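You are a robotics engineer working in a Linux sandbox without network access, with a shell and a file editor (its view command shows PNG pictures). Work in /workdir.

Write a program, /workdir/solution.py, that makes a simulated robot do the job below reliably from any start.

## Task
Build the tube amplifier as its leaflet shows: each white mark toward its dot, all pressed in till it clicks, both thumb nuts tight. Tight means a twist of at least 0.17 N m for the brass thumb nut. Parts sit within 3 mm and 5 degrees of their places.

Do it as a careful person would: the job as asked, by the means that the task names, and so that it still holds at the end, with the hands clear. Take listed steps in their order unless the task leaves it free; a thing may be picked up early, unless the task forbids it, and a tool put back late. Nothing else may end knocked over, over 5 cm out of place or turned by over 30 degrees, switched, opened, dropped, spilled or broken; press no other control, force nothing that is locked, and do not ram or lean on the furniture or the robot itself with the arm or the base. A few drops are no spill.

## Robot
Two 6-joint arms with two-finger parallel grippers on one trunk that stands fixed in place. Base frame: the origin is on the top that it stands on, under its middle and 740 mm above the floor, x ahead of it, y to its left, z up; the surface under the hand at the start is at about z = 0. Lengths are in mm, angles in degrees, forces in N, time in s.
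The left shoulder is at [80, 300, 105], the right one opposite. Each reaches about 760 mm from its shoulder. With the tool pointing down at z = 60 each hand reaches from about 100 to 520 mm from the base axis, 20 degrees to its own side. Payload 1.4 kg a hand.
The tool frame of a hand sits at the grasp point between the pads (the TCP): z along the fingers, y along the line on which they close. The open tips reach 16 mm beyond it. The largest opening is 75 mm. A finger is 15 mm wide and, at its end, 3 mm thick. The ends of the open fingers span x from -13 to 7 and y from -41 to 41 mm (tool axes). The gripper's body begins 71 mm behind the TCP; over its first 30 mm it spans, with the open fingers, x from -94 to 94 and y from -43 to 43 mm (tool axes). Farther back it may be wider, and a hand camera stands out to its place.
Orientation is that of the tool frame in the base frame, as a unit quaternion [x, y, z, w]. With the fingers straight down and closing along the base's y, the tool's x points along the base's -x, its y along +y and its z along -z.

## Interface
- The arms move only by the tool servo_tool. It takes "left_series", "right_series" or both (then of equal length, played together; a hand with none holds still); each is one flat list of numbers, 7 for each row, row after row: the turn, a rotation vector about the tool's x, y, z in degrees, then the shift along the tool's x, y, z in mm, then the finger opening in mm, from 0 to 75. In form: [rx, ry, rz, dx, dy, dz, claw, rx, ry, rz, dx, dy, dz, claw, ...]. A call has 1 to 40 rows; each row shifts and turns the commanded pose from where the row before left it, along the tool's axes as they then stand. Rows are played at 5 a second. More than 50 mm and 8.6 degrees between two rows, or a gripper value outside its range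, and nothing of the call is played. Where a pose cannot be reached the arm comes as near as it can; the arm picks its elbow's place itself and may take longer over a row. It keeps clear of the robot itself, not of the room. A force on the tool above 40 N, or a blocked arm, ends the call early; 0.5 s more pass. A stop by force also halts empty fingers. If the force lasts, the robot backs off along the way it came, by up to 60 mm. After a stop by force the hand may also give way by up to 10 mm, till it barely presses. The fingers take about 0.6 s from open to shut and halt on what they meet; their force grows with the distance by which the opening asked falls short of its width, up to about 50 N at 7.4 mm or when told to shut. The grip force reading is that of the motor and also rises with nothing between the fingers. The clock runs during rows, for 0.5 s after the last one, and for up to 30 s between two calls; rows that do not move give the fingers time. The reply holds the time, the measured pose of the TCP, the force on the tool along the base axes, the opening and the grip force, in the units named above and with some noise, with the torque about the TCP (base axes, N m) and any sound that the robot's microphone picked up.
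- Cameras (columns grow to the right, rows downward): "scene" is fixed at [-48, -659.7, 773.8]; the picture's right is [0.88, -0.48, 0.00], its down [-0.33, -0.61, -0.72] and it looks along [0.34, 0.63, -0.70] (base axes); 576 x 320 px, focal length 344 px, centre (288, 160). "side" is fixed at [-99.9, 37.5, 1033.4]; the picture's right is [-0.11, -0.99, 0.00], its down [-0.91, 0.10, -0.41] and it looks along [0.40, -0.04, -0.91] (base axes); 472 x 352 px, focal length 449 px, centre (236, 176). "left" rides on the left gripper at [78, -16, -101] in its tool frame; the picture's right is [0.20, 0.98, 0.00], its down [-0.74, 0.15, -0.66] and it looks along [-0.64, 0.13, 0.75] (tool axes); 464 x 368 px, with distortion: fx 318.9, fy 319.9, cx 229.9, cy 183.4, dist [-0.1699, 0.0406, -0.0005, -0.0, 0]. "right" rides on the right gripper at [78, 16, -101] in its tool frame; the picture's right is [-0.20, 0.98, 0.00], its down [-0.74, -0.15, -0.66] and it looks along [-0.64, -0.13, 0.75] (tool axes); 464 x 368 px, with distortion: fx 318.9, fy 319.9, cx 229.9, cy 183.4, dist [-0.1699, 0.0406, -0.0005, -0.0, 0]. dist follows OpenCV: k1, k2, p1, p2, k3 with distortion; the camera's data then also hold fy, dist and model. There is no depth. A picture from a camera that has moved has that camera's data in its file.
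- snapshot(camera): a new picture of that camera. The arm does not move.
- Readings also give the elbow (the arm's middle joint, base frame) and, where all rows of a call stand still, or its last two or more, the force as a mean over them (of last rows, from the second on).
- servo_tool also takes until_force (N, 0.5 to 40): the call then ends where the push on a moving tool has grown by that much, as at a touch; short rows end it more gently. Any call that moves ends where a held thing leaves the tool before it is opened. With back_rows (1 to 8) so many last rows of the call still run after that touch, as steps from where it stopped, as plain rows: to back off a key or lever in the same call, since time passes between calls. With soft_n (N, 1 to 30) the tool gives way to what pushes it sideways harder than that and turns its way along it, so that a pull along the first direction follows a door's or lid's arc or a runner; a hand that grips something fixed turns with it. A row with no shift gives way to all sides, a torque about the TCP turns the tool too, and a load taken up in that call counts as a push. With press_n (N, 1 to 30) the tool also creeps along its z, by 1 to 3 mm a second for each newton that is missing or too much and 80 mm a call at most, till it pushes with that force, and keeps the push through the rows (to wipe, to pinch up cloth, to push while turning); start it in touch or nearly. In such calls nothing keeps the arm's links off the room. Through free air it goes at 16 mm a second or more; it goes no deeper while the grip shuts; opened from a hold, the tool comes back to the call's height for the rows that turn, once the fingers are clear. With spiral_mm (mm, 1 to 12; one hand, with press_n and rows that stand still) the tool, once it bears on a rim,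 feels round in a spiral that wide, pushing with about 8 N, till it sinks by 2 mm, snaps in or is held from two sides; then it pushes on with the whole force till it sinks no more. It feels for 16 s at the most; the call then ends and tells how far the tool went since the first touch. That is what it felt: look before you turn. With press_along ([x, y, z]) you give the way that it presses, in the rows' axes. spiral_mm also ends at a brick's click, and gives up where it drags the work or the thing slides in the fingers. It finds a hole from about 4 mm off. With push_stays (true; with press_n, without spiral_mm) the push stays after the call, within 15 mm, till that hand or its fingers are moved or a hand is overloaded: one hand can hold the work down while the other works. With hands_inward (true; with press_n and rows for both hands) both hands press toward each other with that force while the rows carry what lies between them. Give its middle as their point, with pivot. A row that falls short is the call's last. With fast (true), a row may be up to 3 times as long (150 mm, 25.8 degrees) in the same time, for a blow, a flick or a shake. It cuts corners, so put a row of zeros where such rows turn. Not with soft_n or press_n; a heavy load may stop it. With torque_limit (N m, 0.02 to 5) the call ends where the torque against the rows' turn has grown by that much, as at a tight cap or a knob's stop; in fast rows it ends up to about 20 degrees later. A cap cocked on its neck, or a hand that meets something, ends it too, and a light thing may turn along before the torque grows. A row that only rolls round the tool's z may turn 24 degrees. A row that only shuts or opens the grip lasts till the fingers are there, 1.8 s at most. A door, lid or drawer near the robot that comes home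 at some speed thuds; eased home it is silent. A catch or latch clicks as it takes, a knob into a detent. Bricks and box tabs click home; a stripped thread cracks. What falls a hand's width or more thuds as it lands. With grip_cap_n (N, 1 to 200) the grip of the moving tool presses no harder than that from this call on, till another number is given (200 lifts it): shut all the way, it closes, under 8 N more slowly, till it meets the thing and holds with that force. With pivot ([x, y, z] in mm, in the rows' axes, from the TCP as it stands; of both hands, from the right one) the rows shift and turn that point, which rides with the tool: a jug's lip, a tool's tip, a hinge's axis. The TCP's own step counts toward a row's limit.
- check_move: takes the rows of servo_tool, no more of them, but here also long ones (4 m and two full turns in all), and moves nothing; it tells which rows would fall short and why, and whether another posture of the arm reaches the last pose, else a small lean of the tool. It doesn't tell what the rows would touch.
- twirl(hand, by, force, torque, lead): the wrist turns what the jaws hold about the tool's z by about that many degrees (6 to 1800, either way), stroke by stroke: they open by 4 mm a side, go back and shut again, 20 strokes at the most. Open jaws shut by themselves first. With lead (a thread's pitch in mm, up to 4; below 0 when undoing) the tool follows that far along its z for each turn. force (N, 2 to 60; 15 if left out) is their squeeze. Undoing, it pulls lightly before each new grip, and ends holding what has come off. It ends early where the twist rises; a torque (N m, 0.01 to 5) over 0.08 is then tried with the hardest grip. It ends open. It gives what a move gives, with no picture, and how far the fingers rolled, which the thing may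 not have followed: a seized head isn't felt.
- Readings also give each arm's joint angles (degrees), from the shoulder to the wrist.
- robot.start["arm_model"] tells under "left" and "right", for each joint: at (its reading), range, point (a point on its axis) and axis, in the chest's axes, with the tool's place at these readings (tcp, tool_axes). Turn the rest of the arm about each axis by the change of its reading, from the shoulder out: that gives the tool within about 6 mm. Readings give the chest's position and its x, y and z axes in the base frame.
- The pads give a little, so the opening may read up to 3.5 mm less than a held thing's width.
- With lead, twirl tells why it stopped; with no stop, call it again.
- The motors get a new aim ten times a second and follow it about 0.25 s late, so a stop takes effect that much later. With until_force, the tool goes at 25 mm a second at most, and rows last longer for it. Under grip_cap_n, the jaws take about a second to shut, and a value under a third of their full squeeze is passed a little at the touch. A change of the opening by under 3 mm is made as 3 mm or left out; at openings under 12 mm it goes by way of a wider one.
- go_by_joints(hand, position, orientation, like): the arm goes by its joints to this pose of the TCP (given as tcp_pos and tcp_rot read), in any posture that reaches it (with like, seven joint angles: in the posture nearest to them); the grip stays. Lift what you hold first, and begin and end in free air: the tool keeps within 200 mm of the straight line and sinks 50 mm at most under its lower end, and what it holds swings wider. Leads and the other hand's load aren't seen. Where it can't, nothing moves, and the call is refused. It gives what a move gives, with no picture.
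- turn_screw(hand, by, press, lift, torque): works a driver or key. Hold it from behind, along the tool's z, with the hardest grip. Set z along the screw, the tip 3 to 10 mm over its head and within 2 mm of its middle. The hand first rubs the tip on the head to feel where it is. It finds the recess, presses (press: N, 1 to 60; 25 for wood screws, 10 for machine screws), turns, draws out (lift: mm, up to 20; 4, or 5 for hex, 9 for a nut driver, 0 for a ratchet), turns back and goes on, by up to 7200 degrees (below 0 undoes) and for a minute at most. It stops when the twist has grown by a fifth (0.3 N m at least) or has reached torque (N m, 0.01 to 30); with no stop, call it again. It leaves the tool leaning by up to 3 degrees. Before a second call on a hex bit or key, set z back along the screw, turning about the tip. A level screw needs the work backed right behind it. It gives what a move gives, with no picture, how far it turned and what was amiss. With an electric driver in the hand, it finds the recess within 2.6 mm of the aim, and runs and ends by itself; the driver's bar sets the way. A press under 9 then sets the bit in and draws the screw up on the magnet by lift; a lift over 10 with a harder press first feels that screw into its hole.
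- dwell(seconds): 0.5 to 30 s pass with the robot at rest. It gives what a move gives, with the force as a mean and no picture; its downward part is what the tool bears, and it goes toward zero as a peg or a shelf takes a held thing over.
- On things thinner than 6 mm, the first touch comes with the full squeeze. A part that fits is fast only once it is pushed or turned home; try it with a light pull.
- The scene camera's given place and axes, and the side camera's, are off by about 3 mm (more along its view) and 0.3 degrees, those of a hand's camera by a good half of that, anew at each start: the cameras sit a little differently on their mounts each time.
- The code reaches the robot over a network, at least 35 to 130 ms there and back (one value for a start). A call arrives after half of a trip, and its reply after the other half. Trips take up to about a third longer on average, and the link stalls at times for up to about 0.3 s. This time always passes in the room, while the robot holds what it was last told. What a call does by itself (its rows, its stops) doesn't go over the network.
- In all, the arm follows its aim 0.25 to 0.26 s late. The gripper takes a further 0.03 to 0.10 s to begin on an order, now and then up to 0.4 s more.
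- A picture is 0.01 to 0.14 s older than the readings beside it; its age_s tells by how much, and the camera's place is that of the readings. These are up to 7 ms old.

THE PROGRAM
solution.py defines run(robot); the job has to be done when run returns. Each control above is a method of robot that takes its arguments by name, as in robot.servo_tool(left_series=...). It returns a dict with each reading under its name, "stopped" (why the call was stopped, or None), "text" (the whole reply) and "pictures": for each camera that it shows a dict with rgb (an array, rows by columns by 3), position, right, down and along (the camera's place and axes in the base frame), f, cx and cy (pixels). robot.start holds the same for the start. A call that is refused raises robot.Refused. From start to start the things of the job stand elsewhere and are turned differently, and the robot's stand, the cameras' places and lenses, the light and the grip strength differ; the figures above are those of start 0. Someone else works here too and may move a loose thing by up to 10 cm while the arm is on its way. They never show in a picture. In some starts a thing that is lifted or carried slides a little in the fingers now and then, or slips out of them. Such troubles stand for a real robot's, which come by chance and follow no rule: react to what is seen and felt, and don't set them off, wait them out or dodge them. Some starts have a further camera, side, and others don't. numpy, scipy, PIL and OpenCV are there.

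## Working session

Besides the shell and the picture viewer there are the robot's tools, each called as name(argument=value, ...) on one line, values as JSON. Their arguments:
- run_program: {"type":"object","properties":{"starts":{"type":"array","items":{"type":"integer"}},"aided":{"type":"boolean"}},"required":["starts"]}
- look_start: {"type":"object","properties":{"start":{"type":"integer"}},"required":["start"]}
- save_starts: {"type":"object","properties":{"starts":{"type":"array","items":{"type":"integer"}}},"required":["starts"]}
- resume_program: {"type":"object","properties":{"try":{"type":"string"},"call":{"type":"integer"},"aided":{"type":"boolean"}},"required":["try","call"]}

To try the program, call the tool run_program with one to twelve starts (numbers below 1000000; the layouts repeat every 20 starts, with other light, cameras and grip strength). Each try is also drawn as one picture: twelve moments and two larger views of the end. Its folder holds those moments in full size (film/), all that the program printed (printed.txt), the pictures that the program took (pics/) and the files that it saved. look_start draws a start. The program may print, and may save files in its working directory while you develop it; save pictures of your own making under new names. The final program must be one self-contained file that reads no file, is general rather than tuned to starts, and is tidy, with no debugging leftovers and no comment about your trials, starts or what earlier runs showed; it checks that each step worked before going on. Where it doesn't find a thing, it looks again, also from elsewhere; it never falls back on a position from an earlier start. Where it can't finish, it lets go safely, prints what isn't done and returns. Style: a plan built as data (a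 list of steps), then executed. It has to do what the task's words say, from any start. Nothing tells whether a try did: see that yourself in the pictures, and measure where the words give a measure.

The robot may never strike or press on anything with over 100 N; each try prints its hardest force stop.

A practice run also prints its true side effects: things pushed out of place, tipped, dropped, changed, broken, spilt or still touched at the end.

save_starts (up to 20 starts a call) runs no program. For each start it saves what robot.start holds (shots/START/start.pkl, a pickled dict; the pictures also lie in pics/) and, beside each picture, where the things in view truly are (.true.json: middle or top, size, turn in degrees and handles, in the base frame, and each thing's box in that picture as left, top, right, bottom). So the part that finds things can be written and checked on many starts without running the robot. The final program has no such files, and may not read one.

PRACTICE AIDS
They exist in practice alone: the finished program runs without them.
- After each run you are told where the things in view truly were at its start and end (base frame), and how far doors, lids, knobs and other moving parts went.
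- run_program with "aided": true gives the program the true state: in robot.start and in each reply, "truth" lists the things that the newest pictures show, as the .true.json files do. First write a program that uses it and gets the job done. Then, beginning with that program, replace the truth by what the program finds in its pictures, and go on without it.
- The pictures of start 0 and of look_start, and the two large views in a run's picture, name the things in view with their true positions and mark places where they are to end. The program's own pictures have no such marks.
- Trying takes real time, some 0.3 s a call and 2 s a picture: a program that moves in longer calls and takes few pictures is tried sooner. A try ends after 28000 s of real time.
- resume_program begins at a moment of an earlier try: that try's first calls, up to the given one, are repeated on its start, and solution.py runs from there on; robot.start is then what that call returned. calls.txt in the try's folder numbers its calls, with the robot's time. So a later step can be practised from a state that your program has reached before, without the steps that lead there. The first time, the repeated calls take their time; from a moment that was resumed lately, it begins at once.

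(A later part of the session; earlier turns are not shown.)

```bash
cd /workdir; mkdir -p v; cat > up.py <<'E'
import sys, cv2
p=sys.argv[1]; out=sys.argv[2]; s=float(sys.argv[3]) if len(sys.argv)>3 else 3
im=cv2.imread(p)
if len(sys.argv)>4:
    x0,y0,x1,y1=map(int,sys.argv[4:8]); im=im[y0:y1,x0:x1]
cv2.imwrite(out,cv2.resize(im,None,fx=s,fy=s,interpolation=cv2.INTER_CUBIC))
E
python3 up.py shots/0/pics/000_side.png v/a.png 3.3; python3 up.py shots/0/pics/000_scene.png v/b.png 3
python3 - <<'E'
import json,glob,os,pickle
for s in range(20):
    d=pickle.load(open(f'shots/{s}/start.pkl','rb'))
    th={}
    for f in glob.glob(f'shots/{s}/pics/*.true.json'):
        for t in json.load(open(f))['things']:
            th[(t['name'],tuple(t['centre']))]=t
    print('START',s,list(d['pictures']),d['left_tcp_pos'],d['right_tcp_pos'],d['chest position'])
    for k in sorted(th):
        t=th[k]; print('   ',t['name'],t['centre'],t['size'],t['yaw'],t['foot_top_z'], {a:b for a,b in t.items() if a not in('name','centre','size','yaw','foot_top_z','box','tilt')})
E
```

```text
START 0 ['scene', 'right', 'left', 'side'] [394.2, 296.3, 123.0] [397.1, -296.4, 126.2] [-0.0, 0.2, 105.0]
    amplifier chassis [355.0, -30.0, 97.0] [344.0, 194.0, 177.0] -90.0 [9.0, 186.0] {}
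    black-based rectifier tube [345.0, -258.0, 64.0] [33.0, 33.0, 106.0] -63.0 [12.0, 117.0] {}
    can capacitor [420.0, -408.0, 49.0] [35.0, 35.0, 76.0] -82.0 [12.0, 87.0] {}
    can capacitor [420.0, 273.0, 49.0] [35.0, 35.0, 76.0] -87.0 [12.0, 87.0] {}
    control knob [265.0, -408.0, 20.0] [28.0, 28.0, 22.0] -110.0 [9.0, 31.0] {}
    control knob [265.0, 348.0, 20.0] [28.0, 28.0, 22.0] -115.0 [9.0, 31.0] {}
    guard bar [203.0, -30.0, 24.0] [284.0, 40.0, 5.0] -90.0 [21.0, 26.0] {}
    output transformer [420.0, -333.0, 47.0] [46.0, 46.0, 72.0] -68.0 [12.0, 83.0] {}
    output transformer [420.0, 348.0, 47.0] [46.0, 46.0, 72.0] -73.0 [12.0, 83.0] {}
    red-based power tube [420.0, -258.0, 58.0] [33.0, 33.0, 94.0] -96.0 [12.0, 105.0] {}
    red-based power tube [420.0, 198.0, 58.0] [33.0, 33.0, 94.0] -101.0 [12.0, 105.0] {}
    small tube [345.0, -333.0, 37.0] [21.0, 21.0, 56.0] -72.0 [9.0, 65.0] {}
    small tube [345.0, 198.0, 37.0] [21.0, 21.0, 56.0] -77.0 [9.0, 65.0] {}
    small tube [345.0, 273.0, 37.0] [21.0, 21.0, 56.0] -105.0 [9.0, 65.0] {}
    tube shield [265.0, -333.0, 36.0] [28.0, 28.0, 53.0] -119.0 [9.0, 62.0] {}
    tube shield [265.0, 273.0, 36.0] [28.0, 28.0, 53.0] -91.0 [9.0, 62.0] {}
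START 1 ['scene', 'right', 'left', 'side'] [398.1, 295.5, 108.2] [398.1, -296.2, 119.0] [-0.0, -0.0, 105.1]
    amplifier chassis [355.0, -30.0, 97.0] [344.0, 194.0, 177.0] -90.0 [9.0, 186.0] {}
    black-based rectifier tube [345.0, -258.0, 64.0] [33.0, 33.0, 106.0] -63.0 [12.0, 117.0] {}
    can capacitor [420.0, -408.0, 49.0] [35.0, 35.0, 76.0] -82.0 [12.0, 87.0] {}
    can capacitor [420.0, 273.0, 49.0] [35.0, 35.0, 76.0] -87.0 [12.0, 87.0] {}
    control knob [265.0, -408.0, 20.0] [28.0, 28.0, 22.0] -110.0 [9.0, 31.0] {}
    control knob [265.0, 348.0, 20.0] [28.0, 28.0, 22.0] -115.0 [9.0, 31.0] {}
    guard bar [203.0, -30.0, 24.0] [284.0, 40.0, 5.0] -90.0 [21.0, 26.0] {}
    output transformer [420.0, -333.0, 47.0] [46.0, 46.0, 72.0] -68.0 [12.0, 83.0] {}
    output transformer [420.0, 348.0, 47.0] [46.0, 46.0, 72.0] -73.0 [12.0, 83.0] {}
    red-based power tube [420.0, -258.0, 58.0] [33.0, 33.0, 94.0] -96.0 [12.0, 105.0] {}
    red-based power tube [420.0, 198.0, 58.0] [33.0, 33.0, 94.0] -101.0 [12.0, 105.0] {}
    small tube [345.0, -333.0, 37.0] [21.0, 21.0, 56.0] -72.0 [9.0, 65.0] {}
    small tube [345.0, 198.0, 37.0] [21.0, 21.0, 56.0] -77.0 [9.0, 65.0] {}
    small tube [345.0, 273.0, 37.0] [21.0, 21.0, 56.0] -105.0 [9.0, 65.0] {}
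    tube shield [265.0, -333.0, 36.0] [28.0, 28.0, 53.0] -119.0 [9.0, 62.0] {}
    tube shield [265.0, 273.0, 36.0] [28.0, 28.0, 53.0] -91.0 [9.0, 62.0] {}
START 2 ['scene', 'right', 'left', 'side'] [398.1, 296.5, 112.2] [398.1, -296.3, 119.6] [-0.1, -0.0, 105.2]
    amplifier chassis [357.0, -28.0, 97.0] [344.0, 194.0, 177.0] -91.0 [9.0, 186.0] {}
    black-based rectifier tube [343.0, -255.0, 64.0] [33.0, 33.0, 106.0] -64.0 [12.0, 117.0] {}
    can capacitor [416.0, -407.0, 49.0] [35.0, 35.0, 76.0] -83.0 [12.0, 87.0] {}
    can capacitor [426.0, 274.0, 49.0] [35.0, 35.0, 76.0] -88.0 [12.0, 87.0] {}
    control knob [261.0, -404.0, 20.0] [28.0, 28.0, 22.0] -111.0 [9.0, 31.0] {}
    control knob [272.0, 352.0, 20.0] [28.0, 28.0, 22.0] -116.0 [9.0, 31.0] {}
    guard bar [205.0, -25.0, 24.0] [284.0, 40.0, 5.0] -91.0 [21.0, 26.0] {}
    output transformer [417.0, -332.0, 47.0] [46.0, 46.0, 72.0] -69.0 [12.0, 83.0] {}
    output transformer [427.0, 349.0, 47.0] [46.0, 46.0, 72.0] -74.0 [12.0, 83.0] {}
    red-based power tube [418.0, -257.0, 58.0] [33.0, 33.0, 94.0] -97.0 [12.0, 105.0] {}
    red-based power tube [425.0, 199.0, 58.0] [33.0, 33.0, 94.0] -102.0 [12.0, 105.0] {}
    small tube [342.0, -330.0, 37.0] [21.0, 21.0, 56.0] -73.0 [9.0, 65.0] {}
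    small tube [350.0, 201.0, 37.0] [21.0, 21.0, 56.0] -78.0 [9.0, 65.0] {}
    small tube [351.0, 276.0, 37.0] [21.0, 21.0, 56.0] -106.0 [9.0, 65.0] {}
    tube shield [262.0, -329.0, 36.0] [28.0, 28.0, 53.0] -120.0 [9.0, 62.0] {}
    tube shield [271.0, 277.0, 36.0] [28.0, 28.0, 53.0] -92.0 [9.0, 62.0] {}
START 3 ['scene', 'right', 'left', 'side'] [398.4, 293.9, 115.2] [398.0, -295.8, 119.2] [0.0, 0.0, 105.0]
    amplifier chassis [349.0, -38.0, 97.0] [344.0, 194.0, 177.0] -89.0 [9.0, 186.0] {}
    black-based rectifier tube [341.0, -266.0, 64.0] [33.0, 33.0, 106.0] -62.0 [12.0, 117.0] {}
    can capacitor [411.0, 266.0, 49.0] [35.0, 35.0, 76.0] -86.0 [12.0, 87.0] {}
    can capacitor [418.0, -415.0, 49.0] [35.0, 35.0, 76.0] -81.0 [12.0, 87.0] {}
    control knob [256.0, 339.0, 20.0] [28.0, 28.0, 22.0] -114.0 [9.0, 31.0] {}
    control knob [263.0, -417.0, 20.0] [28.0, 28.0, 22.0] -109.0 [9.0, 31.0] {}
    guard bar [197.0, -39.0, 24.0] [284.0, 40.0, 5.0] -89.0 [21.0, 26.0] {}
    output transformer [411.0, 341.0, 47.0] [46.0, 46.0, 72.0] -72.0 [12.0, 83.0] {}
    output transformer [417.0, -340.0, 47.0] [46.0, 46.0, 72.0] -67.0 [12.0, 83.0] {}
    red-based power tube [412.0, 191.0, 58.0] [33.0, 33.0, 94.0] -100.0 [12.0, 105.0] {}
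    red-based power tube [416.0, -265.0, 58.0] [33.0, 33.0, 94.0] -95.0 [12.0, 105.0] {}
    small tube [336.0, 265.0, 37.0] [21.0, 21.0, 56.0] -104.0 [9.0, 65.0] {}
    small tube [337.0, 190.0, 37.0] [21.0, 21.0, 56.0] -76.0 [9.0, 65.0] {}
    small tube [342.0, -341.0, 37.0] [21.0, 21.0, 56.0] -71.0 [9.0, 65.0] {}
    tube shield [256.0, 264.0, 36.0] [28.0, 28.0, 53.0] -90.0 [9.0, 62.0] {}
    tube shield [262.0, -342.0, 36.0] [28.0, 28.0, 53.0] -118.0 [9.0, 62.0] {}
START 4 ['scene', 'right', 'left', 'side'] [397.8, 295.7, 112.2] [397.5, -296.3, 118.7] [0.1, 0.2, 105.0]
    amplifier chassis [350.0, -27.0, 97.0] [344.0, 194.0, 177.0] -89.0 [9.0, 186.0] {}
    black-based rectifier tube [343.0, -255.0, 64.0] [33.0, 33.0, 106.0] -62.0 [12.0, 117.0] {}
    can capacitor [411.0, 277.0, 49.0] [35.0, 35.0, 76.0] -86.0 [12.0, 87.0] {}
    can capacitor [421.0, -404.0, 49.0] [35.0, 35.0, 76.0] -81.0 [12.0, 87.0] {}
    control knob [254.0, 350.0, 20.0] [28.0, 28.0, 22.0] -114.0 [9.0, 31.0] {}
    control knob [266.0, -406.0, 20.0] [28.0, 28.0, 22.0] -109.0 [9.0, 31.0] {}
    guard bar [198.0, -29.0, 24.0] [284.0, 40.0, 5.0] -89.0 [21.0, 26.0] {}
    output transformer [409.0, 352.0, 47.0] [46.0, 46.0, 72.0] -72.0 [12.0, 83.0] {}
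    output transformer [420.0, -329.0, 47.0] [46.0, 46.0, 72.0] -67.0 [12.0, 83.0] {}
    red-based power tube [412.0, 202.0, 58.0] [33.0, 33.0, 94.0] -100.0 [12.0, 105.0] {}
    red-based power tube [418.0, -254.0, 58.0] [33.0, 33.0, 94.0] -95.0 [12.0, 105.0] {}
    small tube [336.0, 276.0, 37.0] [21.0, 21.0, 56.0] -104.0 [9.0, 65.0] {}
    small tube [337.0, 201.0, 37.0] [21.0, 21.0, 56.0] -76.0 [9.0, 65.0] {}
    small tube [345.0, -330.0, 37.0] [21.0, 21.0, 56.0] -71.0 [9.0, 65.0] {}
    tube shield [256.0, 275.0, 36.0] [28.0, 28.0, 53.0] -90.0 [9.0, 62.0] {}
    tube shield [265.0, -331.0, 36.0] [28.0, 28.0, 53.0] -118.0 [9.0, 62.0] {}
START 5 ['scene', 'right', 'left', 'side'] [397.3, 296.2, 112.7] [398.5, -295.6, 118.9] [0.1, -0.2, 104.9]
    amplifier chassis [359.0, -33.0, 97.0] [344.0, 194.0, 177.0] -91.0 [9.0, 186.0] {}
    black-based rectifier tube [343.0, -261.0, 64.0] [33.0, 33.0, 106.0] -64.0 [12.0, 117.0] {}
    can capacitor [415.0, -413.0, 49.0] [35.0, 35.0, 76.0] -83.0 [12.0, 87.0] {}
    can capacitor [432.0, 268.0, 49.0] [35.0, 35.0, 76.0] -88.0 [12.0, 87.0] {}
    control knob [260.0, -409.0, 20.0] [28.0, 28.0, 22.0] -111.0 [9.0, 31.0] {}
    control knob [279.0, 347.0, 20.0] [28.0, 28.0, 22.0] -116.0 [9.0, 31.0] {}
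    guard bar [207.0, -30.0, 24.0] [284.0, 40.0, 5.0] -91.0 [21.0, 26.0] {}
    output transformer [417.0, -338.0, 47.0] [46.0, 46.0, 72.0] -69.0 [12.0, 83.0] {}
    output transformer [434.0, 343.0, 47.0] [46.0, 46.0, 72.0] -74.0 [12.0, 83.0] {}
    red-based power tube [418.0, -263.0, 58.0] [33.0, 33.0, 94.0] -97.0 [12.0, 105.0] {}
    red-based power tube [430.0, 193.0, 58.0] [33.0, 33.0, 94.0] -102.0 [12.0, 105.0] {}
    small tube [342.0, -336.0, 37.0] [21.0, 21.0, 56.0] -73.0 [9.0, 65.0] {}
    small tube [355.0, 195.0, 37.0] [21.0, 21.0, 56.0] -78.0 [9.0, 65.0] {}
    small tube [357.0, 270.0, 37.0] [21.0, 21.0, 56.0] -106.0 [9.0, 65.0] {}
    tube shield [262.0, -334.0, 36.0] [28.0, 28.0, 53.0] -120.0 [9.0, 62.0] {}
    tube shield [277.0, 272.0, 36.0] [28.0, 28.0, 53.0] -92.0 [9.0, 62.0] {}
START 6 ['scene', 'right', 'left', 'side'] [398.3, 296.1, 113.6] [397.3, -296.1, 120.6] [-0.1, -0.0, 104.8]
    amplifier chassis [355.0, -30.0, 97.0] [344.0, 194.0, 177.0] -90.0 [9.0, 186.0] {}
    black-based rectifier tube [345.0, -258.0, 64.0] [33.0, 33.0, 106.0] -63.0 [12.0, 117.0] {}
    can capacitor [420.0, -408.0, 49.0] [35.0, 35.0, 76.0] -82.0 [12.0, 87.0] {}
    can capacitor [420.0, 273.0, 49.0] [35.0, 35.0, 76.0] -87.0 [12.0, 87.0] {}
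    control knob [265.0, -408.0, 20.0] [28.0, 28.0, 22.0] -110.0 [9.0, 31.0] {}
    control knob [265.0, 348.0, 20.0] [28.0, 28.0, 22.0] -115.0 [9.0, 31.0] {}
    guard bar [203.0, -30.0, 24.0] [284.0, 40.0, 5.0] -90.0 [21.0, 26.0] {}
    output transformer [420.0, -333.0, 47.0] [46.0, 46.0, 72.0] -68.0 [12.0, 83.0] {}
    output transformer [420.0, 348.0, 47.0] [46.0, 46.0, 72.0] -73.0 [12.0, 83.0] {}
    red-based power tube [420.0, -258.0, 58.0] [33.0, 33.0, 94.0] -96.0 [12.0, 105.0] {}
    red-based power tube [420.0, 198.0, 58.0] [33.0, 33.0, 94.0] -101.0 [12.0, 105.0] {}
    small tube [345.0, -333.0, 37.0] [21.0, 21.0, 56.0] -72.0 [9.0, 65.0] {}
    small tube [345.0, 198.0, 37.0] [21.0, 21.0, 56.0] -77.0 [9.0, 65.0] {}
    small tube [345.0, 273.0, 37.0] [21.0, 21.0, 56.0] -105.0 [9.0, 65.0] {}
    tube shield [265.0, -333.0, 36.0] [28.0, 28.0, 53.0] -119.0 [9.0, 62.0] {}
    tube shield [265.0, 273.0, 36.0] [28.0, 28.0, 53.0] -91.0 [9.0, 62.0] {}
START 7 ['scene', 'right', 'left', 'side'] [397.8, 296.6, 111.9] [398.2, -296.7, 118.9] [-0.1, 0.0, 105.0]
    amplifier chassis [355.0, -30.0, 97.0] [344.0, 194.0, 177.0] -90.0 [9.0, 186.0] {}
    black-based rectifier tube [345.0, -258.0, 64.0] [33.0, 33.0, 106.0] -63.0 [12.0, 117.0] {}
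    can capacitor [420.0, -408.0, 49.0] [35.0, 35.0, 76.0] -82.0 [12.0, 87.0] {}
    can capacitor [420.0, 273.0, 49.0] [35.0, 35.0, 76.0] -87.0 [12.0, 87.0] {}
    control knob [265.0, -408.0, 20.0] [28.0, 28.0, 22.0] -110.0 [9.0, 31.0] {}
    control knob [265.0, 348.0, 20.0] [28.0, 28.0, 22.0] -115.0 [9.0, 31.0] {}
    guard bar [203.0, -30.0, 24.0] [284.0, 40.0, 5.0] -90.0 [21.0, 26.0] {}
    output transformer [420.0, -333.0, 47.0] [46.0, 46.0, 72.0] -68.0 [12.0, 83.0] {}
    output transformer [420.0, 348.0, 47.0] [46.0, 46.0, 72.0] -73.0 [12.0, 83.0] {}
    red-based power tube [420.0, -258.0, 58.0] [33.0, 33.0, 94.0] -96.0 [12.0, 105.0] {}
    red-based power tube [420.0, 198.0, 58.0] [33.0, 33.0, 94.0] -101.0 [12.0, 105.0] {}
    small tube [345.0, -333.0, 37.0] [21.0, 21.0, 56.0] -72.0 [9.0, 65.0] {}
    small tube [345.0, 198.0, 37.0] [21.0, 21.0, 56.0] -77.0 [9.0, 65.0] {}
    small tube [345.0, 273.0, 37.0] [21.0, 21.0, 56.0] -105.0 [9.0, 65.0] {}
    tube shield [265.0, -333.0, 36.0] [28.0, 28.0, 53.0] -119.0 [9.0, 62.0] {}
    tube shield [265.0, 273.0, 36.0] [28.0, 28.0, 53.0] -91.0 [9.0, 62.0] {}
START 8 ['scene', 'right', 'left', 'side'] [397.9, 296.5, 114.3] [398.3, -296.2, 120.8] [-0.1, 0.0, 104.9]
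    amplifier chassis [355.0, -30.0, 97.0] [344.0, 194.0, 177.0] -90.0 [9.0, 186.0] {}
    black-based rectifier tube [345.0, -258.0, 64.0] [33.0, 33.0, 106.0] -63.0 [12.0, 117.0] {}
    can capacitor [420.0, -408.0, 49.0] [35.0, 35.0, 76.0] -82.0 [12.0, 87.0] {}
    can capacitor [420.0, 273.0, 49.0] [35.0, 35.0, 76.0] -87.0 [12.0, 87.0] {}
    control knob [265.0, -408.0, 20.0] [28.0, 28.0, 22.0] -110.0 [9.0, 31.0] {}
    control knob [265.0, 348.0, 20.0] [28.0, 28.0, 22.0] -115.0 [9.0, 31.0] {}
    guard bar [203.0, -30.0, 24.0] [284.0, 40.0, 5.0] -90.0 [21.0, 26.0] {}
    output transformer [420.0, -333.0, 47.0] [46.0, 46.0, 72.0] -68.0 [12.0, 83.0] {}
    output transformer [420.0, 348.0, 47.0] [46.0, 46.0, 72.0] -73.0 [12.0, 83.0] {}
    red-based power tube [420.0, -258.0, 58.0] [33.0, 33.0, 94.0] -96.0 [12.0, 105.0] {}
    red-based power tube [420.0, 198.0, 58.0] [33.0, 33.0, 94.0] -101.0 [12.0, 105.0] {}
    small tube [345.0, -333.0, 37.0] [21.0, 21.0, 56.0] -72.0 [9.0, 65.0] {}
    small tube [345.0, 198.0, 37.0] [21.0, 21.0, 56.0] -77.0 [9.0, 65.0] {}
    small tube [345.0, 273.0, 37.0] [21.0, 21.0, 56.0] -105.0 [9.0, 65.0] {}
    tube shield [265.0, -333.0, 36.0] [28.0, 28.0, 53.0] -119.0 [9.0, 62.0] {}
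    tube shield [265.0, 273.0, 36.0] [28.0, 28.0, 53.0] -91.0 [9.0, 62.0] {}
START 9 ['scene', 'right', 'left', 'side'] [399.1, 295.6, 99.2] [399.0, -296.9, 121.2] [0.2, -0.0, 105.0]
    amplifier chassis [346.0, -14.0, 97.0] [344.0, 194.0, 177.0] -89.0 [9.0, 186.0] {}
    black-based rectifier tube [342.0, -243.0, 64.0] [33.0, 33.0, 106.0] -62.0 [12.0, 117.0] {}
    can capacitor [403.0, 290.0, 49.0] [35.0, 35.0, 76.0] -86.0 [12.0, 87.0] {}
    can capacitor [421.0, -391.0, 49.0] [35.0, 35.0, 76.0] -81.0 [12.0, 87.0] {}
    control knob [247.0, 361.0, 20.0] [28.0, 28.0, 22.0] -114.0 [9.0, 31.0] {}
    control knob [266.0, -394.0, 20.0] [28.0, 28.0, 22.0] -109.0 [9.0, 31.0] {}
    guard bar [194.0, -18.0, 24.0] [284.0, 40.0, 5.0] -89.0 [21.0, 26.0] {}
    output transformer [401.0, 365.0, 47.0] [46.0, 46.0, 72.0] -72.0 [12.0, 83.0] {}
    output transformer [419.0, -316.0, 47.0] [46.0, 46.0, 72.0] -67.0 [12.0, 83.0] {}
    red-based power tube [405.0, 215.0, 58.0] [33.0, 33.0, 94.0] -100.0 [12.0, 105.0] {}
    red-based power tube [417.0, -241.0, 58.0] [33.0, 33.0, 94.0] -95.0 [12.0, 105.0] {}
    small tube [328.0, 288.0, 37.0] [21.0, 21.0, 56.0] -104.0 [9.0, 65.0] {}
    small tube [330.0, 213.0, 37.0] [21.0, 21.0, 56.0] -76.0 [9.0, 65.0] {}
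    small tube [344.0, -317.0, 37.0] [21.0, 21.0, 56.0] -71.0 [9.0, 65.0] {}
    tube shield [248.0, 286.0, 36.0] [28.0, 28.0, 53.0] -90.0 [9.0, 62.0] {}
    tube shield [264.0, -319.0, 36.0] [28.0, 28.0, 53.0] -118.0 [9.0, 62.0] {}
START 10 ['scene', 'right', 'left', 'side'] [398.7, 296.0, 109.7] [397.9, -296.0, 119.0] [0.3, -0.1, 105.0]
    amplifier chassis [341.0, -14.0, 97.0] [344.0, 194.0, 177.0] -87.0 [9.0, 186.0] {}
    black-based rectifier tube [344.0, -242.0, 64.0] [33.0, 33.0, 106.0] -60.0 [12.0, 117.0] {}
    can capacitor [389.0, 292.0, 49.0] [35.0, 35.0, 76.0] -84.0 [12.0, 87.0] {}
    can capacitor [428.0, -388.0, 49.0] [35.0, 35.0, 76.0] -79.0 [12.0, 87.0] {}
    control knob [230.0, 358.0, 20.0] [28.0, 28.0, 22.0] -112.0 [9.0, 31.0] {}
    control knob [273.0, -396.0, 20.0] [28.0, 28.0, 22.0] -107.0 [9.0, 31.0] {}
    guard bar [190.0, -22.0, 24.0] [284.0, 40.0, 5.0] -87.0 [21.0, 26.0] {}
    output transformer [385.0, 367.0, 47.0] [46.0, 46.0, 72.0] -70.0 [12.0, 83.0] {}
    output transformer [423.0, -313.0, 47.0] [46.0, 46.0, 72.0] -65.0 [12.0, 83.0] {}
    red-based power tube [393.0, 217.0, 58.0] [33.0, 33.0, 94.0] -98.0 [12.0, 105.0] {}
    red-based power tube [419.0, -238.0, 58.0] [33.0, 33.0, 94.0] -93.0 [12.0, 105.0] {}
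    small tube [314.0, 288.0, 37.0] [21.0, 21.0, 56.0] -102.0 [9.0, 65.0] {}
    small tube [319.0, 213.0, 37.0] [21.0, 21.0, 56.0] -74.0 [9.0, 65.0] {}
    small tube [348.0, -317.0, 37.0] [21.0, 21.0, 56.0] -69.0 [9.0, 65.0] {}
    tube shield [234.0, 284.0, 36.0] [28.0, 28.0, 53.0] -88.0 [9.0, 62.0] {}
    tube shield [269.0, -321.0, 36.0] [28.0, 28.0, 53.0] -116.0 [9.0, 62.0] {}
START 11 ['scene', 'right', 'left', 'side'] [398.9, 296.1, 113.8] [399.3, -296.6, 120.7] [-0.2, -0.0, 105.0]
    amplifier chassis [350.0, -29.0, 97.0] [344.0, 194.0, 177.0] -90.0 [9.0, 186.0] {}
    black-based rectifier tube [340.0, -257.0, 64.0] [33.0, 33.0, 106.0] -63.0 [12.0, 117.0] {}
    can capacitor [414.0, 274.0, 49.0] [35.0, 35.0, 76.0] -87.0 [12.0, 87.0] {}
    can capacitor [416.0, -407.0, 49.0] [35.0, 35.0, 76.0] -82.0 [12.0, 87.0] {}
    control knob [259.0, 349.0, 20.0] [28.0, 28.0, 22.0] -115.0 [9.0, 31.0] {}
    control knob [261.0, -407.0, 20.0] [28.0, 28.0, 22.0] -110.0 [9.0, 31.0] {}
    guard bar [198.0, -29.0, 24.0] [284.0, 40.0, 5.0] -90.0 [21.0, 26.0] {}
    output transformer [414.0, 349.0, 47.0] [46.0, 46.0, 72.0] -73.0 [12.0, 83.0] {}
    output transformer [416.0, -332.0, 47.0] [46.0, 46.0, 72.0] -68.0 [12.0, 83.0] {}
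    red-based power tube [414.0, 199.0, 58.0] [33.0, 33.0, 94.0] -101.0 [12.0, 105.0] {}
    red-based power tube [415.0, -257.0, 58.0] [33.0, 33.0, 94.0] -96.0 [12.0, 105.0] {}
    small tube [339.0, 199.0, 37.0] [21.0, 21.0, 56.0] -77.0 [9.0, 65.0] {}
    small tube [339.0, 274.0, 37.0] [21.0, 21.0, 56.0] -105.0 [9.0, 65.0] {}
    small tube [341.0, -332.0, 37.0] [21.0, 21.0, 56.0] -72.0 [9.0, 65.0] {}
    tube shield [259.0, 274.0, 36.0] [28.0, 28.0, 53.0] -91.0 [9.0, 62.0] {}
    tube shield [261.0, -332.0, 36.0] [28.0, 28.0, 53.0] -119.0 [9.0, 62.0] {}
START 12 ['scene', 'right', 'left', 'side'] [395.4, 296.0, 117.6] [398.4, -295.2, 121.7] [-0.0, -0.0, 105.0]
    amplifier chassis [351.0, -36.0, 97.0] [344.0, 194.0, 177.0] -89.0 [9.0, 186.0] {}
    black-based rectifier tube [343.0, -264.0, 64.0] [33.0, 33.0, 106.0] -62.0 [12.0, 117.0] {}
    can capacitor [412.0, 267.0, 49.0] [35.0, 35.0, 76.0] -86.0 [12.0, 87.0] {}
    can capacitor [420.0, -413.0, 49.0] [35.0, 35.0, 76.0] -81.0 [12.0, 87.0] {}
    control knob [256.0, 341.0, 20.0] [28.0, 28.0, 22.0] -114.0 [9.0, 31.0] {}
    control knob [265.0, -415.0, 20.0] [28.0, 28.0, 22.0] -109.0 [9.0, 31.0] {}
    guard bar [199.0, -38.0, 24.0] [284.0, 40.0, 5.0] -89.0 [21.0, 26.0] {}
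    output transformer [411.0, 342.0, 47.0] [46.0, 46.0, 72.0] -72.0 [12.0, 83.0] {}
    output transformer [419.0, -338.0, 47.0] [46.0, 46.0, 72.0] -67.0 [12.0, 83.0] {}
    red-based power tube [413.0, 192.0, 58.0] [33.0, 33.0, 94.0] -100.0 [12.0, 105.0] {}
    red-based power tube [418.0, -263.0, 58.0] [33.0, 33.0, 94.0] -95.0 [12.0, 105.0] {}
    small tube [337.0, 267.0, 37.0] [21.0, 21.0, 56.0] -104.0 [9.0, 65.0] {}
    small tube [338.0, 192.0, 37.0] [21.0, 21.0, 56.0] -76.0 [9.0, 65.0] {}
    small tube [344.0, -339.0, 37.0] [21.0, 21.0, 56.0] -71.0 [9.0, 65.0] {}
    tube shield [257.0, 266.0, 36.0] [28.0, 28.0, 53.0] -90.0 [9.0, 62.0] {}
    tube shield [264.0, -340.0, 36.0] [28.0, 28.0, 53.0] -118.0 [9.0, 62.0] {}
START 13 ['scene', 'right', 'left', 'side'] [397.6, 296.3, 112.2] [398.2, -296.1, 118.8] [0.0, -0.2, 104.9]
    amplifier chassis [358.0, -45.0, 97.0] [344.0, 194.0, 177.0] -92.0 [9.0, 186.0] {}
    black-based rectifier tube [342.0, -273.0, 64.0] [33.0, 33.0, 106.0] -65.0 [12.0, 117.0] {}
    can capacitor [413.0, -425.0, 49.0] [35.0, 35.0, 76.0] -84.0 [12.0, 87.0] {}
    can capacitor [431.0, 256.0, 49.0] [35.0, 35.0, 76.0] -89.0 [12.0, 87.0] {}
    control knob [258.0, -421.0, 20.0] [28.0, 28.0, 22.0] -112.0 [9.0, 31.0] {}
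    control knob [278.0, 335.0, 20.0] [28.0, 28.0, 22.0] -117.0 [9.0, 31.0] {}
    guard bar [206.0, -41.0, 24.0] [284.0, 40.0, 5.0] -92.0 [21.0, 26.0] {}
    output transformer [415.0, -350.0, 47.0] [46.0, 46.0, 72.0] -70.0 [12.0, 83.0] {}
    output transformer [433.0, 331.0, 47.0] [46.0, 46.0, 72.0] -75.0 [12.0, 83.0] {}
    red-based power tube [417.0, -275.0, 58.0] [33.0, 33.0, 94.0] -98.0 [12.0, 105.0] {}
    red-based power tube [429.0, 181.0, 58.0] [33.0, 33.0, 94.0] -103.0 [12.0, 105.0] {}
    small tube [340.0, -348.0, 37.0] [21.0, 21.0, 56.0] -74.0 [9.0, 65.0] {}
    small tube [354.0, 183.0, 37.0] [21.0, 21.0, 56.0] -79.0 [9.0, 65.0] {}
    small tube [356.0, 258.0, 37.0] [21.0, 21.0, 56.0] -107.0 [9.0, 65.0] {}
    tube shield [260.0, -346.0, 36.0] [28.0, 28.0, 53.0] -121.0 [9.0, 62.0] {}
    tube shield [276.0, 260.0, 36.0] [28.0, 28.0, 53.0] -93.0 [9.0, 62.0] {}
START 14 ['scene', 'right', 'left', 'side'] [395.4, 296.0, 116.1] [398.8, -296.3, 118.4] [0.1, -0.1, 105.0]
    amplifier chassis [355.0, -30.0, 97.0] [344.0, 194.0, 177.0] -90.0 [9.0, 186.0] {}
    black-based rectifier tube [345.0, -258.0, 64.0] [33.0, 33.0, 106.0] -63.0 [12.0, 117.0] {}
    can capacitor [420.0, -408.0, 49.0] [35.0, 35.0, 76.0] -82.0 [12.0, 87.0] {}
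    can capacitor [420.0, 273.0, 49.0] [35.0, 35.0, 76.0] -87.0 [12.0, 87.0] {}
    control knob [265.0, -408.0, 20.0] [28.0, 28.0, 22.0] -110.0 [9.0, 31.0] {}
    control knob [265.0, 348.0, 20.0] [28.0, 28.0, 22.0] -115.0 [9.0, 31.0] {}
    guard bar [203.0, -30.0, 24.0] [284.0, 40.0, 5.0] -90.0 [21.0, 26.0] {}
    output transformer [420.0, -333.0, 47.0] [46.0, 46.0, 72.0] -68.0 [12.0, 83.0] {}
    output transformer [420.0, 348.0, 47.0] [46.0, 46.0, 72.0] -73.0 [12.0, 83.0] {}
    red-based power tube [420.0, -258.0, 58.0] [33.0, 33.0, 94.0] -96.0 [12.0, 105.0] {}
    red-based power tube [420.0, 198.0, 58.0] [33.0, 33.0, 94.0] -101.0 [12.0, 105.0] {}
    small tube [345.0, -333.0, 37.0] [21.0, 21.0, 56.0] -72.0 [9.0, 65.0] {}
    small tube [345.0, 198.0, 37.0] [21.0, 21.0, 56.0] -77.0 [9.0, 65.0] {}
    small tube [345.0, 273.0, 37.0] [21.0, 21.0, 56.0] -105.0 [9.0, 65.0] {}
    tube shield [265.0, -333.0, 36.0] [28.0, 28.0, 53.0] -119.0 [9.0, 62.0] {}
    tube shield [265.0, 273.0, 36.0] [28.0, 28.0, 53.0] -91.0 [9.0, 62.0] {}
START 15 ['scene', 'right', 'left', 'side'] [398.0, 296.1, 114.1] [398.8, -295.9, 120.5] [-0.0, -0.0, 104.8]
    amplifier chassis [355.0, -30.0, 97.0] [344.0, 194.0, 177.0] -90.0 [9.0, 186.0] {}
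    black-based rectifier tube [345.0, -258.0, 64.0] [33.0, 33.0, 106.0] -63.0 [12.0, 117.0] {}
    can capacitor [420.0, -408.0, 49.0] [35.0, 35.0, 76.0] -82.0 [12.0, 87.0] {}
    can capacitor [420.0, 273.0, 49.0] [35.0, 35.0, 76.0] -87.0 [12.0, 87.0] {}
    control knob [265.0, -408.0, 20.0] [28.0, 28.0, 22.0] -110.0 [9.0, 31.0] {}
    control knob [265.0, 348.0, 20.0] [28.0, 28.0, 22.0] -115.0 [9.0, 31.0] {}
    guard bar [203.0, -30.0, 24.0] [284.0, 40.0, 5.0] -90.0 [21.0, 26.0] {}
    output transformer [420.0, -333.0, 47.0] [46.0, 46.0, 72.0] -68.0 [12.0, 83.0] {}
    output transformer [420.0, 348.0, 47.0] [46.0, 46.0, 72.0] -73.0 [12.0, 83.0] {}
    red-based power tube [420.0, -258.0, 58.0] [33.0, 33.0, 94.0] -96.0 [12.0, 105.0] {}
    red-based power tube [420.0, 198.0, 58.0] [33.0, 33.0, 94.0] -101.0 [12.0, 105.0] {}
    small tube [345.0, -333.0, 37.0] [21.0, 21.0, 56.0] -72.0 [9.0, 65.0] {}
    small tube [345.0, 198.0, 37.0] [21.0, 21.0, 56.0] -77.0 [9.0, 65.0] {}
    small tube [345.0, 273.0, 37.0] [21.0, 21.0, 56.0] -105.0 [9.0, 65.0] {}
    tube shield [265.0, -333.0, 36.0] [28.0, 28.0, 53.0] -119.0 [9.0, 62.0] {}
    tube shield [265.0, 273.0, 36.0] [28.0, 28.0, 53.0] -91.0 [9.0, 62.0] {}
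START 16 ['scene', 'right', 'left', 'side'] [399.0, 295.8, 112.0] [398.4, -296.9, 118.8] [-0.0, -0.0, 105.0]
    amplifier chassis [355.0, -30.0, 97.0] [344.0, 194.0, 177.0] -90.0 [9.0, 186.0] {}
    black-based rectifier tube [345.0, -258.0, 64.0] [33.0, 33.0, 106.0] -63.0 [12.0, 117.0] {}
    can capacitor [420.0, -408.0, 49.0] [35.0, 35.0, 76.0] -82.0 [12.0, 87.0] {}
    can capacitor [420.0, 273.0, 49.0] [35.0, 35.0, 76.0] -87.0 [12.0, 87.0] {}
    control knob [265.0, -408.0, 20.0] [28.0, 28.0, 22.0] -110.0 [9.0, 31.0] {}
    control knob [265.0, 348.0, 20.0] [28.0, 28.0, 22.0] -115.0 [9.0, 31.0] {}
    guard bar [203.0, -30.0, 24.0] [284.0, 40.0, 5.0] -90.0 [21.0, 26.0] {}
    output transformer [420.0, -333.0, 47.0] [46.0, 46.0, 72.0] -68.0 [12.0, 83.0] {}
    output transformer [420.0, 348.0, 47.0] [46.0, 46.0, 72.0] -73.0 [12.0, 83.0] {}
    red-based power tube [420.0, -258.0, 58.0] [33.0, 33.0, 94.0] -96.0 [12.0, 105.0] {}
    red-based power tube [420.0, 198.0, 58.0] [33.0, 33.0, 94.0] -101.0 [12.0, 105.0] {}
    small tube [345.0, -333.0, 37.0] [21.0, 21.0, 56.0] -72.0 [9.0, 65.0] {}
    small tube [345.0, 198.0, 37.0] [21.0, 21.0, 56.0] -77.0 [9.0, 65.0] {}
    small tube [345.0, 273.0, 37.0] [21.0, 21.0, 56.0] -105.0 [9.0, 65.0] {}
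    tube shield [265.0, -333.0, 36.0] [28.0, 28.0, 53.0] -119.0 [9.0, 62.0] {}
    tube shield [265.0, 273.0, 36.0] [28.0, 28.0, 53.0] -91.0 [9.0, 62.0] {}
START 17 ['scene', 'right', 'left', 'side'] [397.9, 295.6, 120.7] [394.5, -296.0, 121.9] [-0.0, -0.0, 105.0]
    amplifier chassis [355.0, -30.0, 97.0] [344.0, 194.0, 177.0] -90.0 [9.0, 186.0] {}
    black-based rectifier tube [345.0, -258.0, 64.0] [33.0, 33.0, 106.0] -63.0 [12.0, 117.0] {}
    can capacitor [420.0, -408.0, 49.0] [35.0, 35.0, 76.0] -82.0 [12.0, 87.0] {}
    can capacitor [420.0, 273.0, 49.0] [35.0, 35.0, 76.0] -87.0 [12.0, 87.0] {}
    control knob [265.0, -408.0, 20.0] [28.0, 28.0, 22.0] -110.0 [9.0, 31.0] {}
    control knob [265.0, 348.0, 20.0] [28.0, 28.0, 22.0] -115.0 [9.0, 31.0] {}
    guard bar [203.0, -30.0, 24.0] [284.0, 40.0, 5.0] -90.0 [21.0, 26.0] {}
    output transformer [420.0, -333.0, 47.0] [46.0, 46.0, 72.0] -68.0 [12.0, 83.0] {}
    output transformer [420.0, 348.0, 47.0] [46.0, 46.0, 72.0] -73.0 [12.0, 83.0] {}
    red-based power tube [420.0, -258.0, 58.0] [33.0, 33.0, 94.0] -96.0 [12.0, 105.0] {}
    red-based power tube [420.0, 198.0, 58.0] [33.0, 33.0, 94.0] -101.0 [12.0, 105.0] {}
    small tube [345.0, -333.0, 37.0] [21.0, 21.0, 56.0] -72.0 [9.0, 65.0] {}
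    small tube [345.0, 198.0, 37.0] [21.0, 21.0, 56.0] -77.0 [9.0, 65.0] {}
    small tube [345.0, 273.0, 37.0] [21.0, 21.0, 56.0] -105.0 [9.0, 65.0] {}
    tube shield [265.0, -333.0, 36.0] [28.0, 28.0, 53.0] -119.0 [9.0, 62.0] {}
    tube shield [265.0, 273.0, 36.0] [28.0, 28.0, 53.0] -91.0 [9.0, 62.0] {}
START 18 ['scene', 'right', 'left', 'side'] [397.8, 296.4, 112.2] [398.6, -296.4, 119.0] [0.1, -0.1, 104.9]
    amplifier chassis [355.0, -30.0, 97.0] [344.0, 194.0, 177.0] -90.0 [9.0, 186.0] {}
    black-based rectifier tube [345.0, -258.0, 64.0] [33.0, 33.0, 106.0] -63.0 [12.0, 117.0] {}
    can capacitor [420.0, -408.0, 49.0] [35.0, 35.0, 76.0] -82.0 [12.0, 87.0] {}
    can capacitor [420.0, 273.0, 49.0] [35.0, 35.0, 76.0] -87.0 [12.0, 87.0] {}
    control knob [265.0, -408.0, 20.0] [28.0, 28.0, 22.0] -110.0 [9.0, 31.0] {}
    control knob [265.0, 348.0, 20.0] [28.0, 28.0, 22.0] -115.0 [9.0, 31.0] {}
    guard bar [203.0, -30.0, 24.0] [284.0, 40.0, 5.0] -90.0 [21.0, 26.0] {}
    output transformer [420.0, -333.0, 47.0] [46.0, 46.0, 72.0] -68.0 [12.0, 83.0] {}
    output transformer [420.0, 348.0, 47.0] [46.0, 46.0, 72.0] -73.0 [12.0, 83.0] {}
    red-based power tube [420.0, -258.0, 58.0] [33.0, 33.0, 94.0] -96.0 [12.0, 105.0] {}
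    red-based power tube [420.0, 198.0, 58.0] [33.0, 33.0, 94.0] -101.0 [12.0, 105.0] {}
    small tube [345.0, -333.0, 37.0] [21.0, 21.0, 56.0] -72.0 [9.0, 65.0] {}
    small tube [345.0, 198.0, 37.0] [21.0, 21.0, 56.0] -77.0 [9.0, 65.0] {}
    small tube [345.0, 273.0, 37.0] [21.0, 21.0, 56.0] -105.0 [9.0, 65.0] {}
    tube shield [265.0, -333.0, 36.0] [28.0, 28.0, 53.0] -119.0 [9.0, 62.0] {}
    tube shield [265.0, 273.0, 36.0] [28.0, 28.0, 53.0] -91.0 [9.0, 62.0] {}
START 19 ['scene', 'right', 'left', 'side'] [398.3, 295.7, 112.2] [399.1, -296.7, 118.8] [-0.1, -0.0, 105.0]
    amplifier chassis [355.0, -30.0, 97.0] [344.0, 194.0, 177.0] -90.0 [9.0, 186.0] {}
    black-based rectifier tube [345.0, -258.0, 64.0] [33.0, 33.0, 106.0] -63.0 [12.0, 117.0] {}
    can capacitor [420.0, -408.0, 49.0] [35.0, 35.0, 76.0] -82.0 [12.0, 87.0] {}
    can capacitor [420.0, 273.0, 49.0] [35.0, 35.0, 76.0] -87.0 [12.0, 87.0] {}
    control knob [265.0, -408.0, 20.0] [28.0, 28.0, 22.0] -110.0 [9.0, 31.0] {}
    control knob [265.0, 348.0, 20.0] [28.0, 28.0, 22.0] -115.0 [9.0, 31.0] {}
    guard bar [203.0, -30.0, 24.0] [284.0, 40.0, 5.0] -90.0 [21.0, 26.0] {}
    output transformer [420.0, -333.0, 47.0] [46.0, 46.0, 72.0] -68.0 [12.0, 83.0] {}
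    output transformer [420.0, 348.0, 47.0] [46.0, 46.0, 72.0] -73.0 [12.0, 83.0] {}
    red-based power tube [420.0, -258.0, 58.0] [33.0, 33.0, 94.0] -96.0 [12.0, 105.0] {}
    red-based power tube [420.0, 198.0, 58.0] [33.0, 33.0, 94.0] -101.0 [12.0, 105.0] {}
    small tube [345.0, -333.0, 37.0] [21.0, 21.0, 56.0] -72.0 [9.0, 65.0] {}
    small tube [345.0, 198.0, 37.0] [21.0, 21.0, 56.0] -77.0 [9.0, 65.0] {}
    small tube [345.0, 273.0, 37.0] [21.0, 21.0, 56.0] -105.0 [9.0, 65.0] {}
    tube shield [265.0, -333.0, 36.0] [28.0, 28.0, 53.0] -119.0 [9.0, 62.0] {}
    tube shield [265.0, 273.0, 36.0] [28.0, 28.0, 53.0] -91.0 [9.0, 62.0] {}
```

View /workdir/v/a.png

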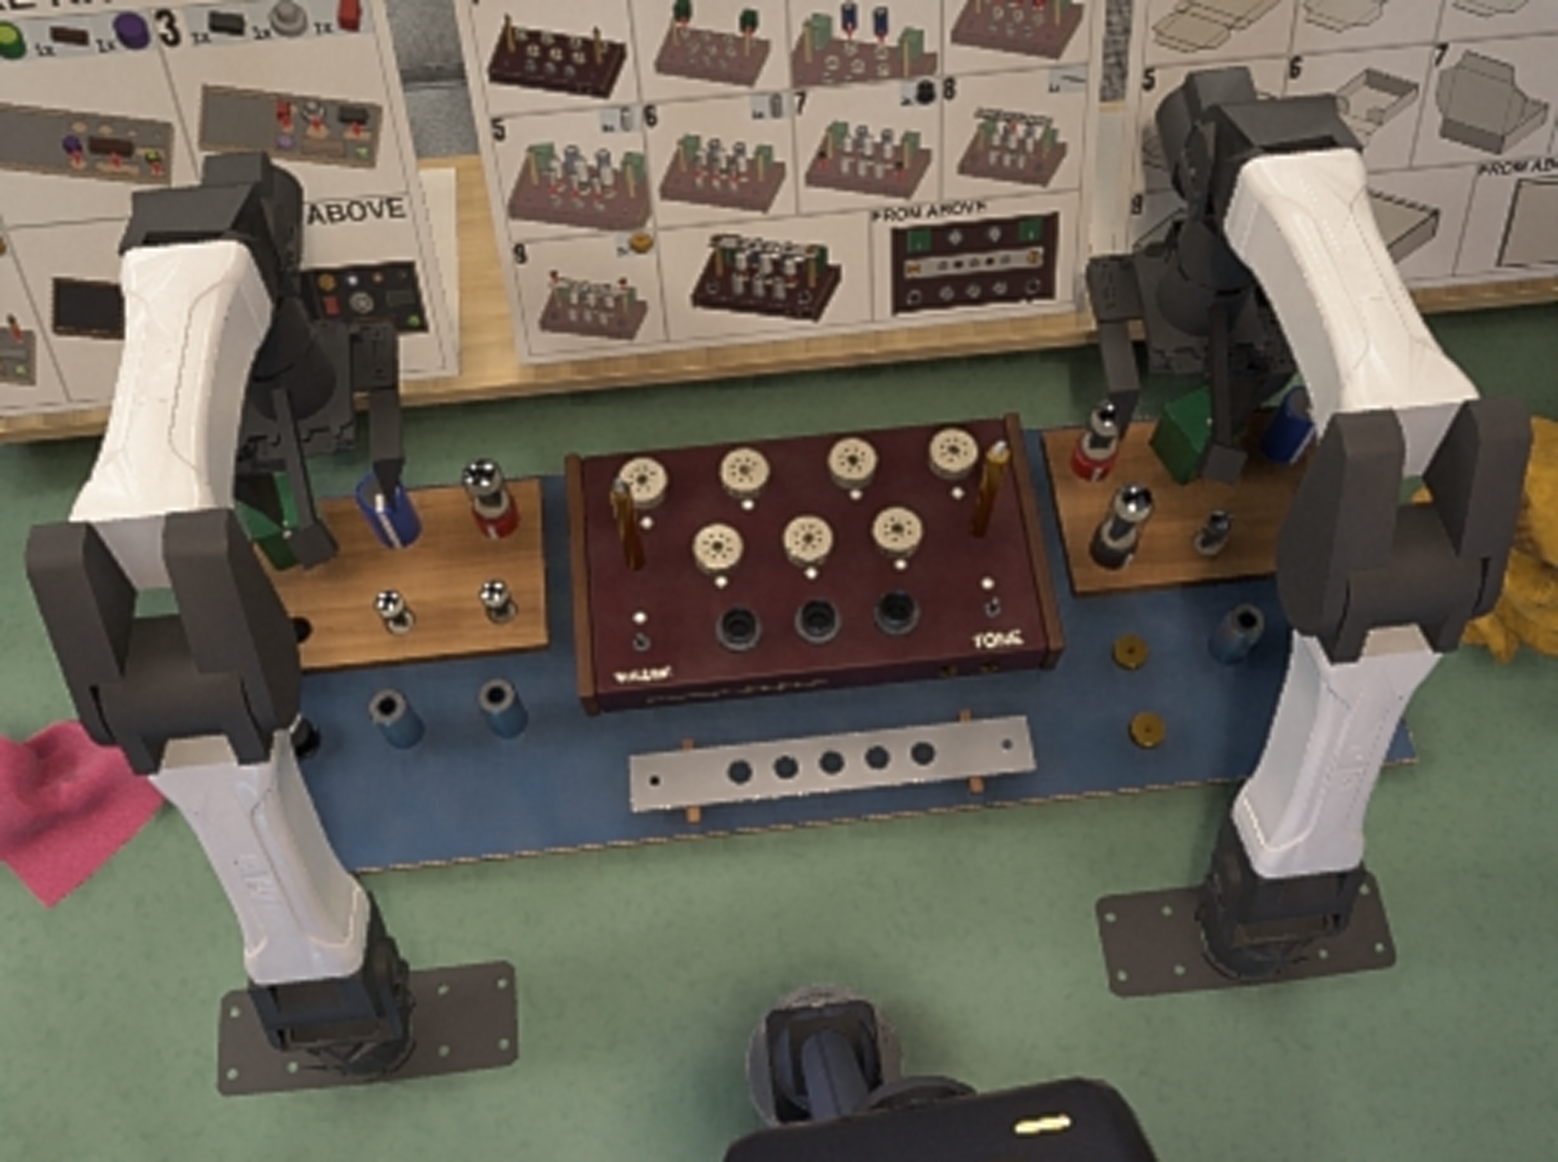

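View /workdir/v/b.png

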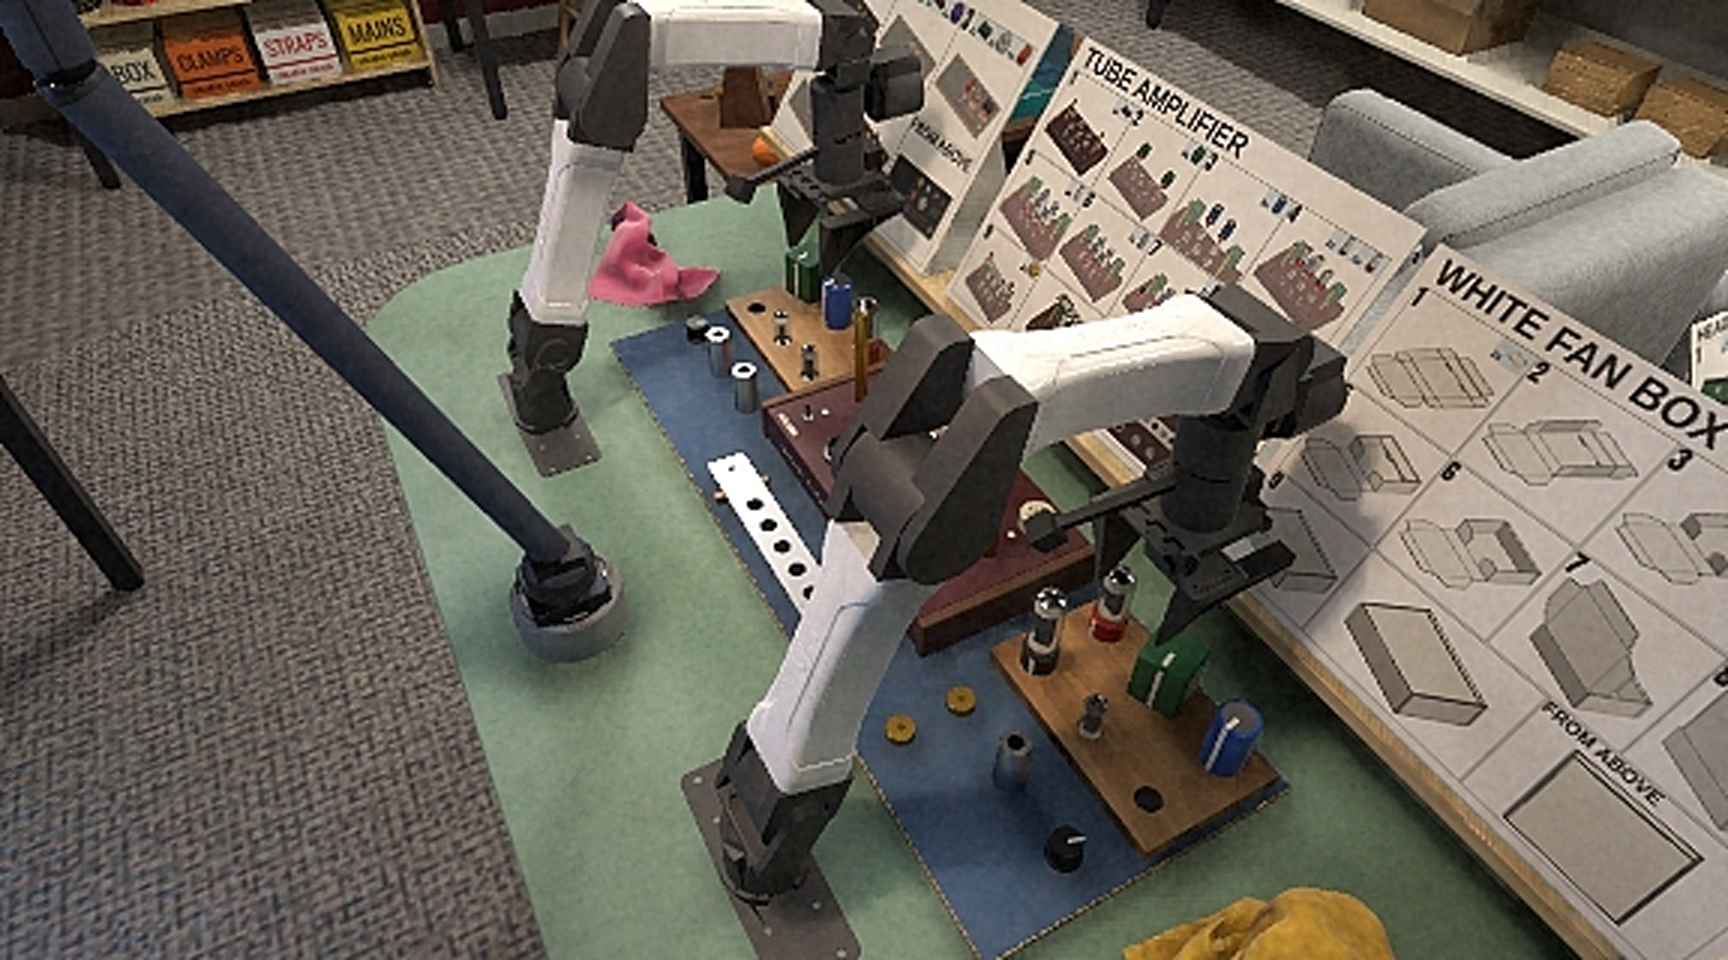

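look_start(start=10)

```text
t: 0.0
left_tcp_pos: [398.7, 296.0, 109.7]
left_tcp_rot: [0.0, 1.0, -0.004, -0.007]
left_contact_force: [0.9, -0.5, 0.2]
left_wrist_torque: [0.04, 0.0, 0.01]
left_opening: 75.0
left_finger_force: 0.0
left_joint angles: [0.4, 25.5, 0.0, 76.8, 78.5, 89.6, 0.4]
left_elbow: [194.0, 299.0, 343.3]
right_tcp_pos: [397.9, -296.0, 119.0]
right_tcp_rot: [0.001, 1.0, 0.004, -0.017]
right_contact_force: [0.2, -0.2, -0.5]
right_wrist_torque: [0.02, 0.0, 0.02]
right_opening: 75.0
right_finger_force: 0.1
right_joint angles: [0.4, 26.7, 0.0, 73.3, 82.0, 89.6, 0.5]
right_elbow: [198.8, -299.1, 341.1]
chest position: [0.3, -0.1, 105.0]
chest axes: [[1.0, 0.0, 0.0], [0.0, 1.0, 0.0], [0.0, 0.0, 1.0]]
pictures: runs/002_start10/pics/000_scene.png, runs/002_start10/pics/000_right.png, runs/002_start10/pics/000_left.png, runs/002_start10/pics/000_side.png
```

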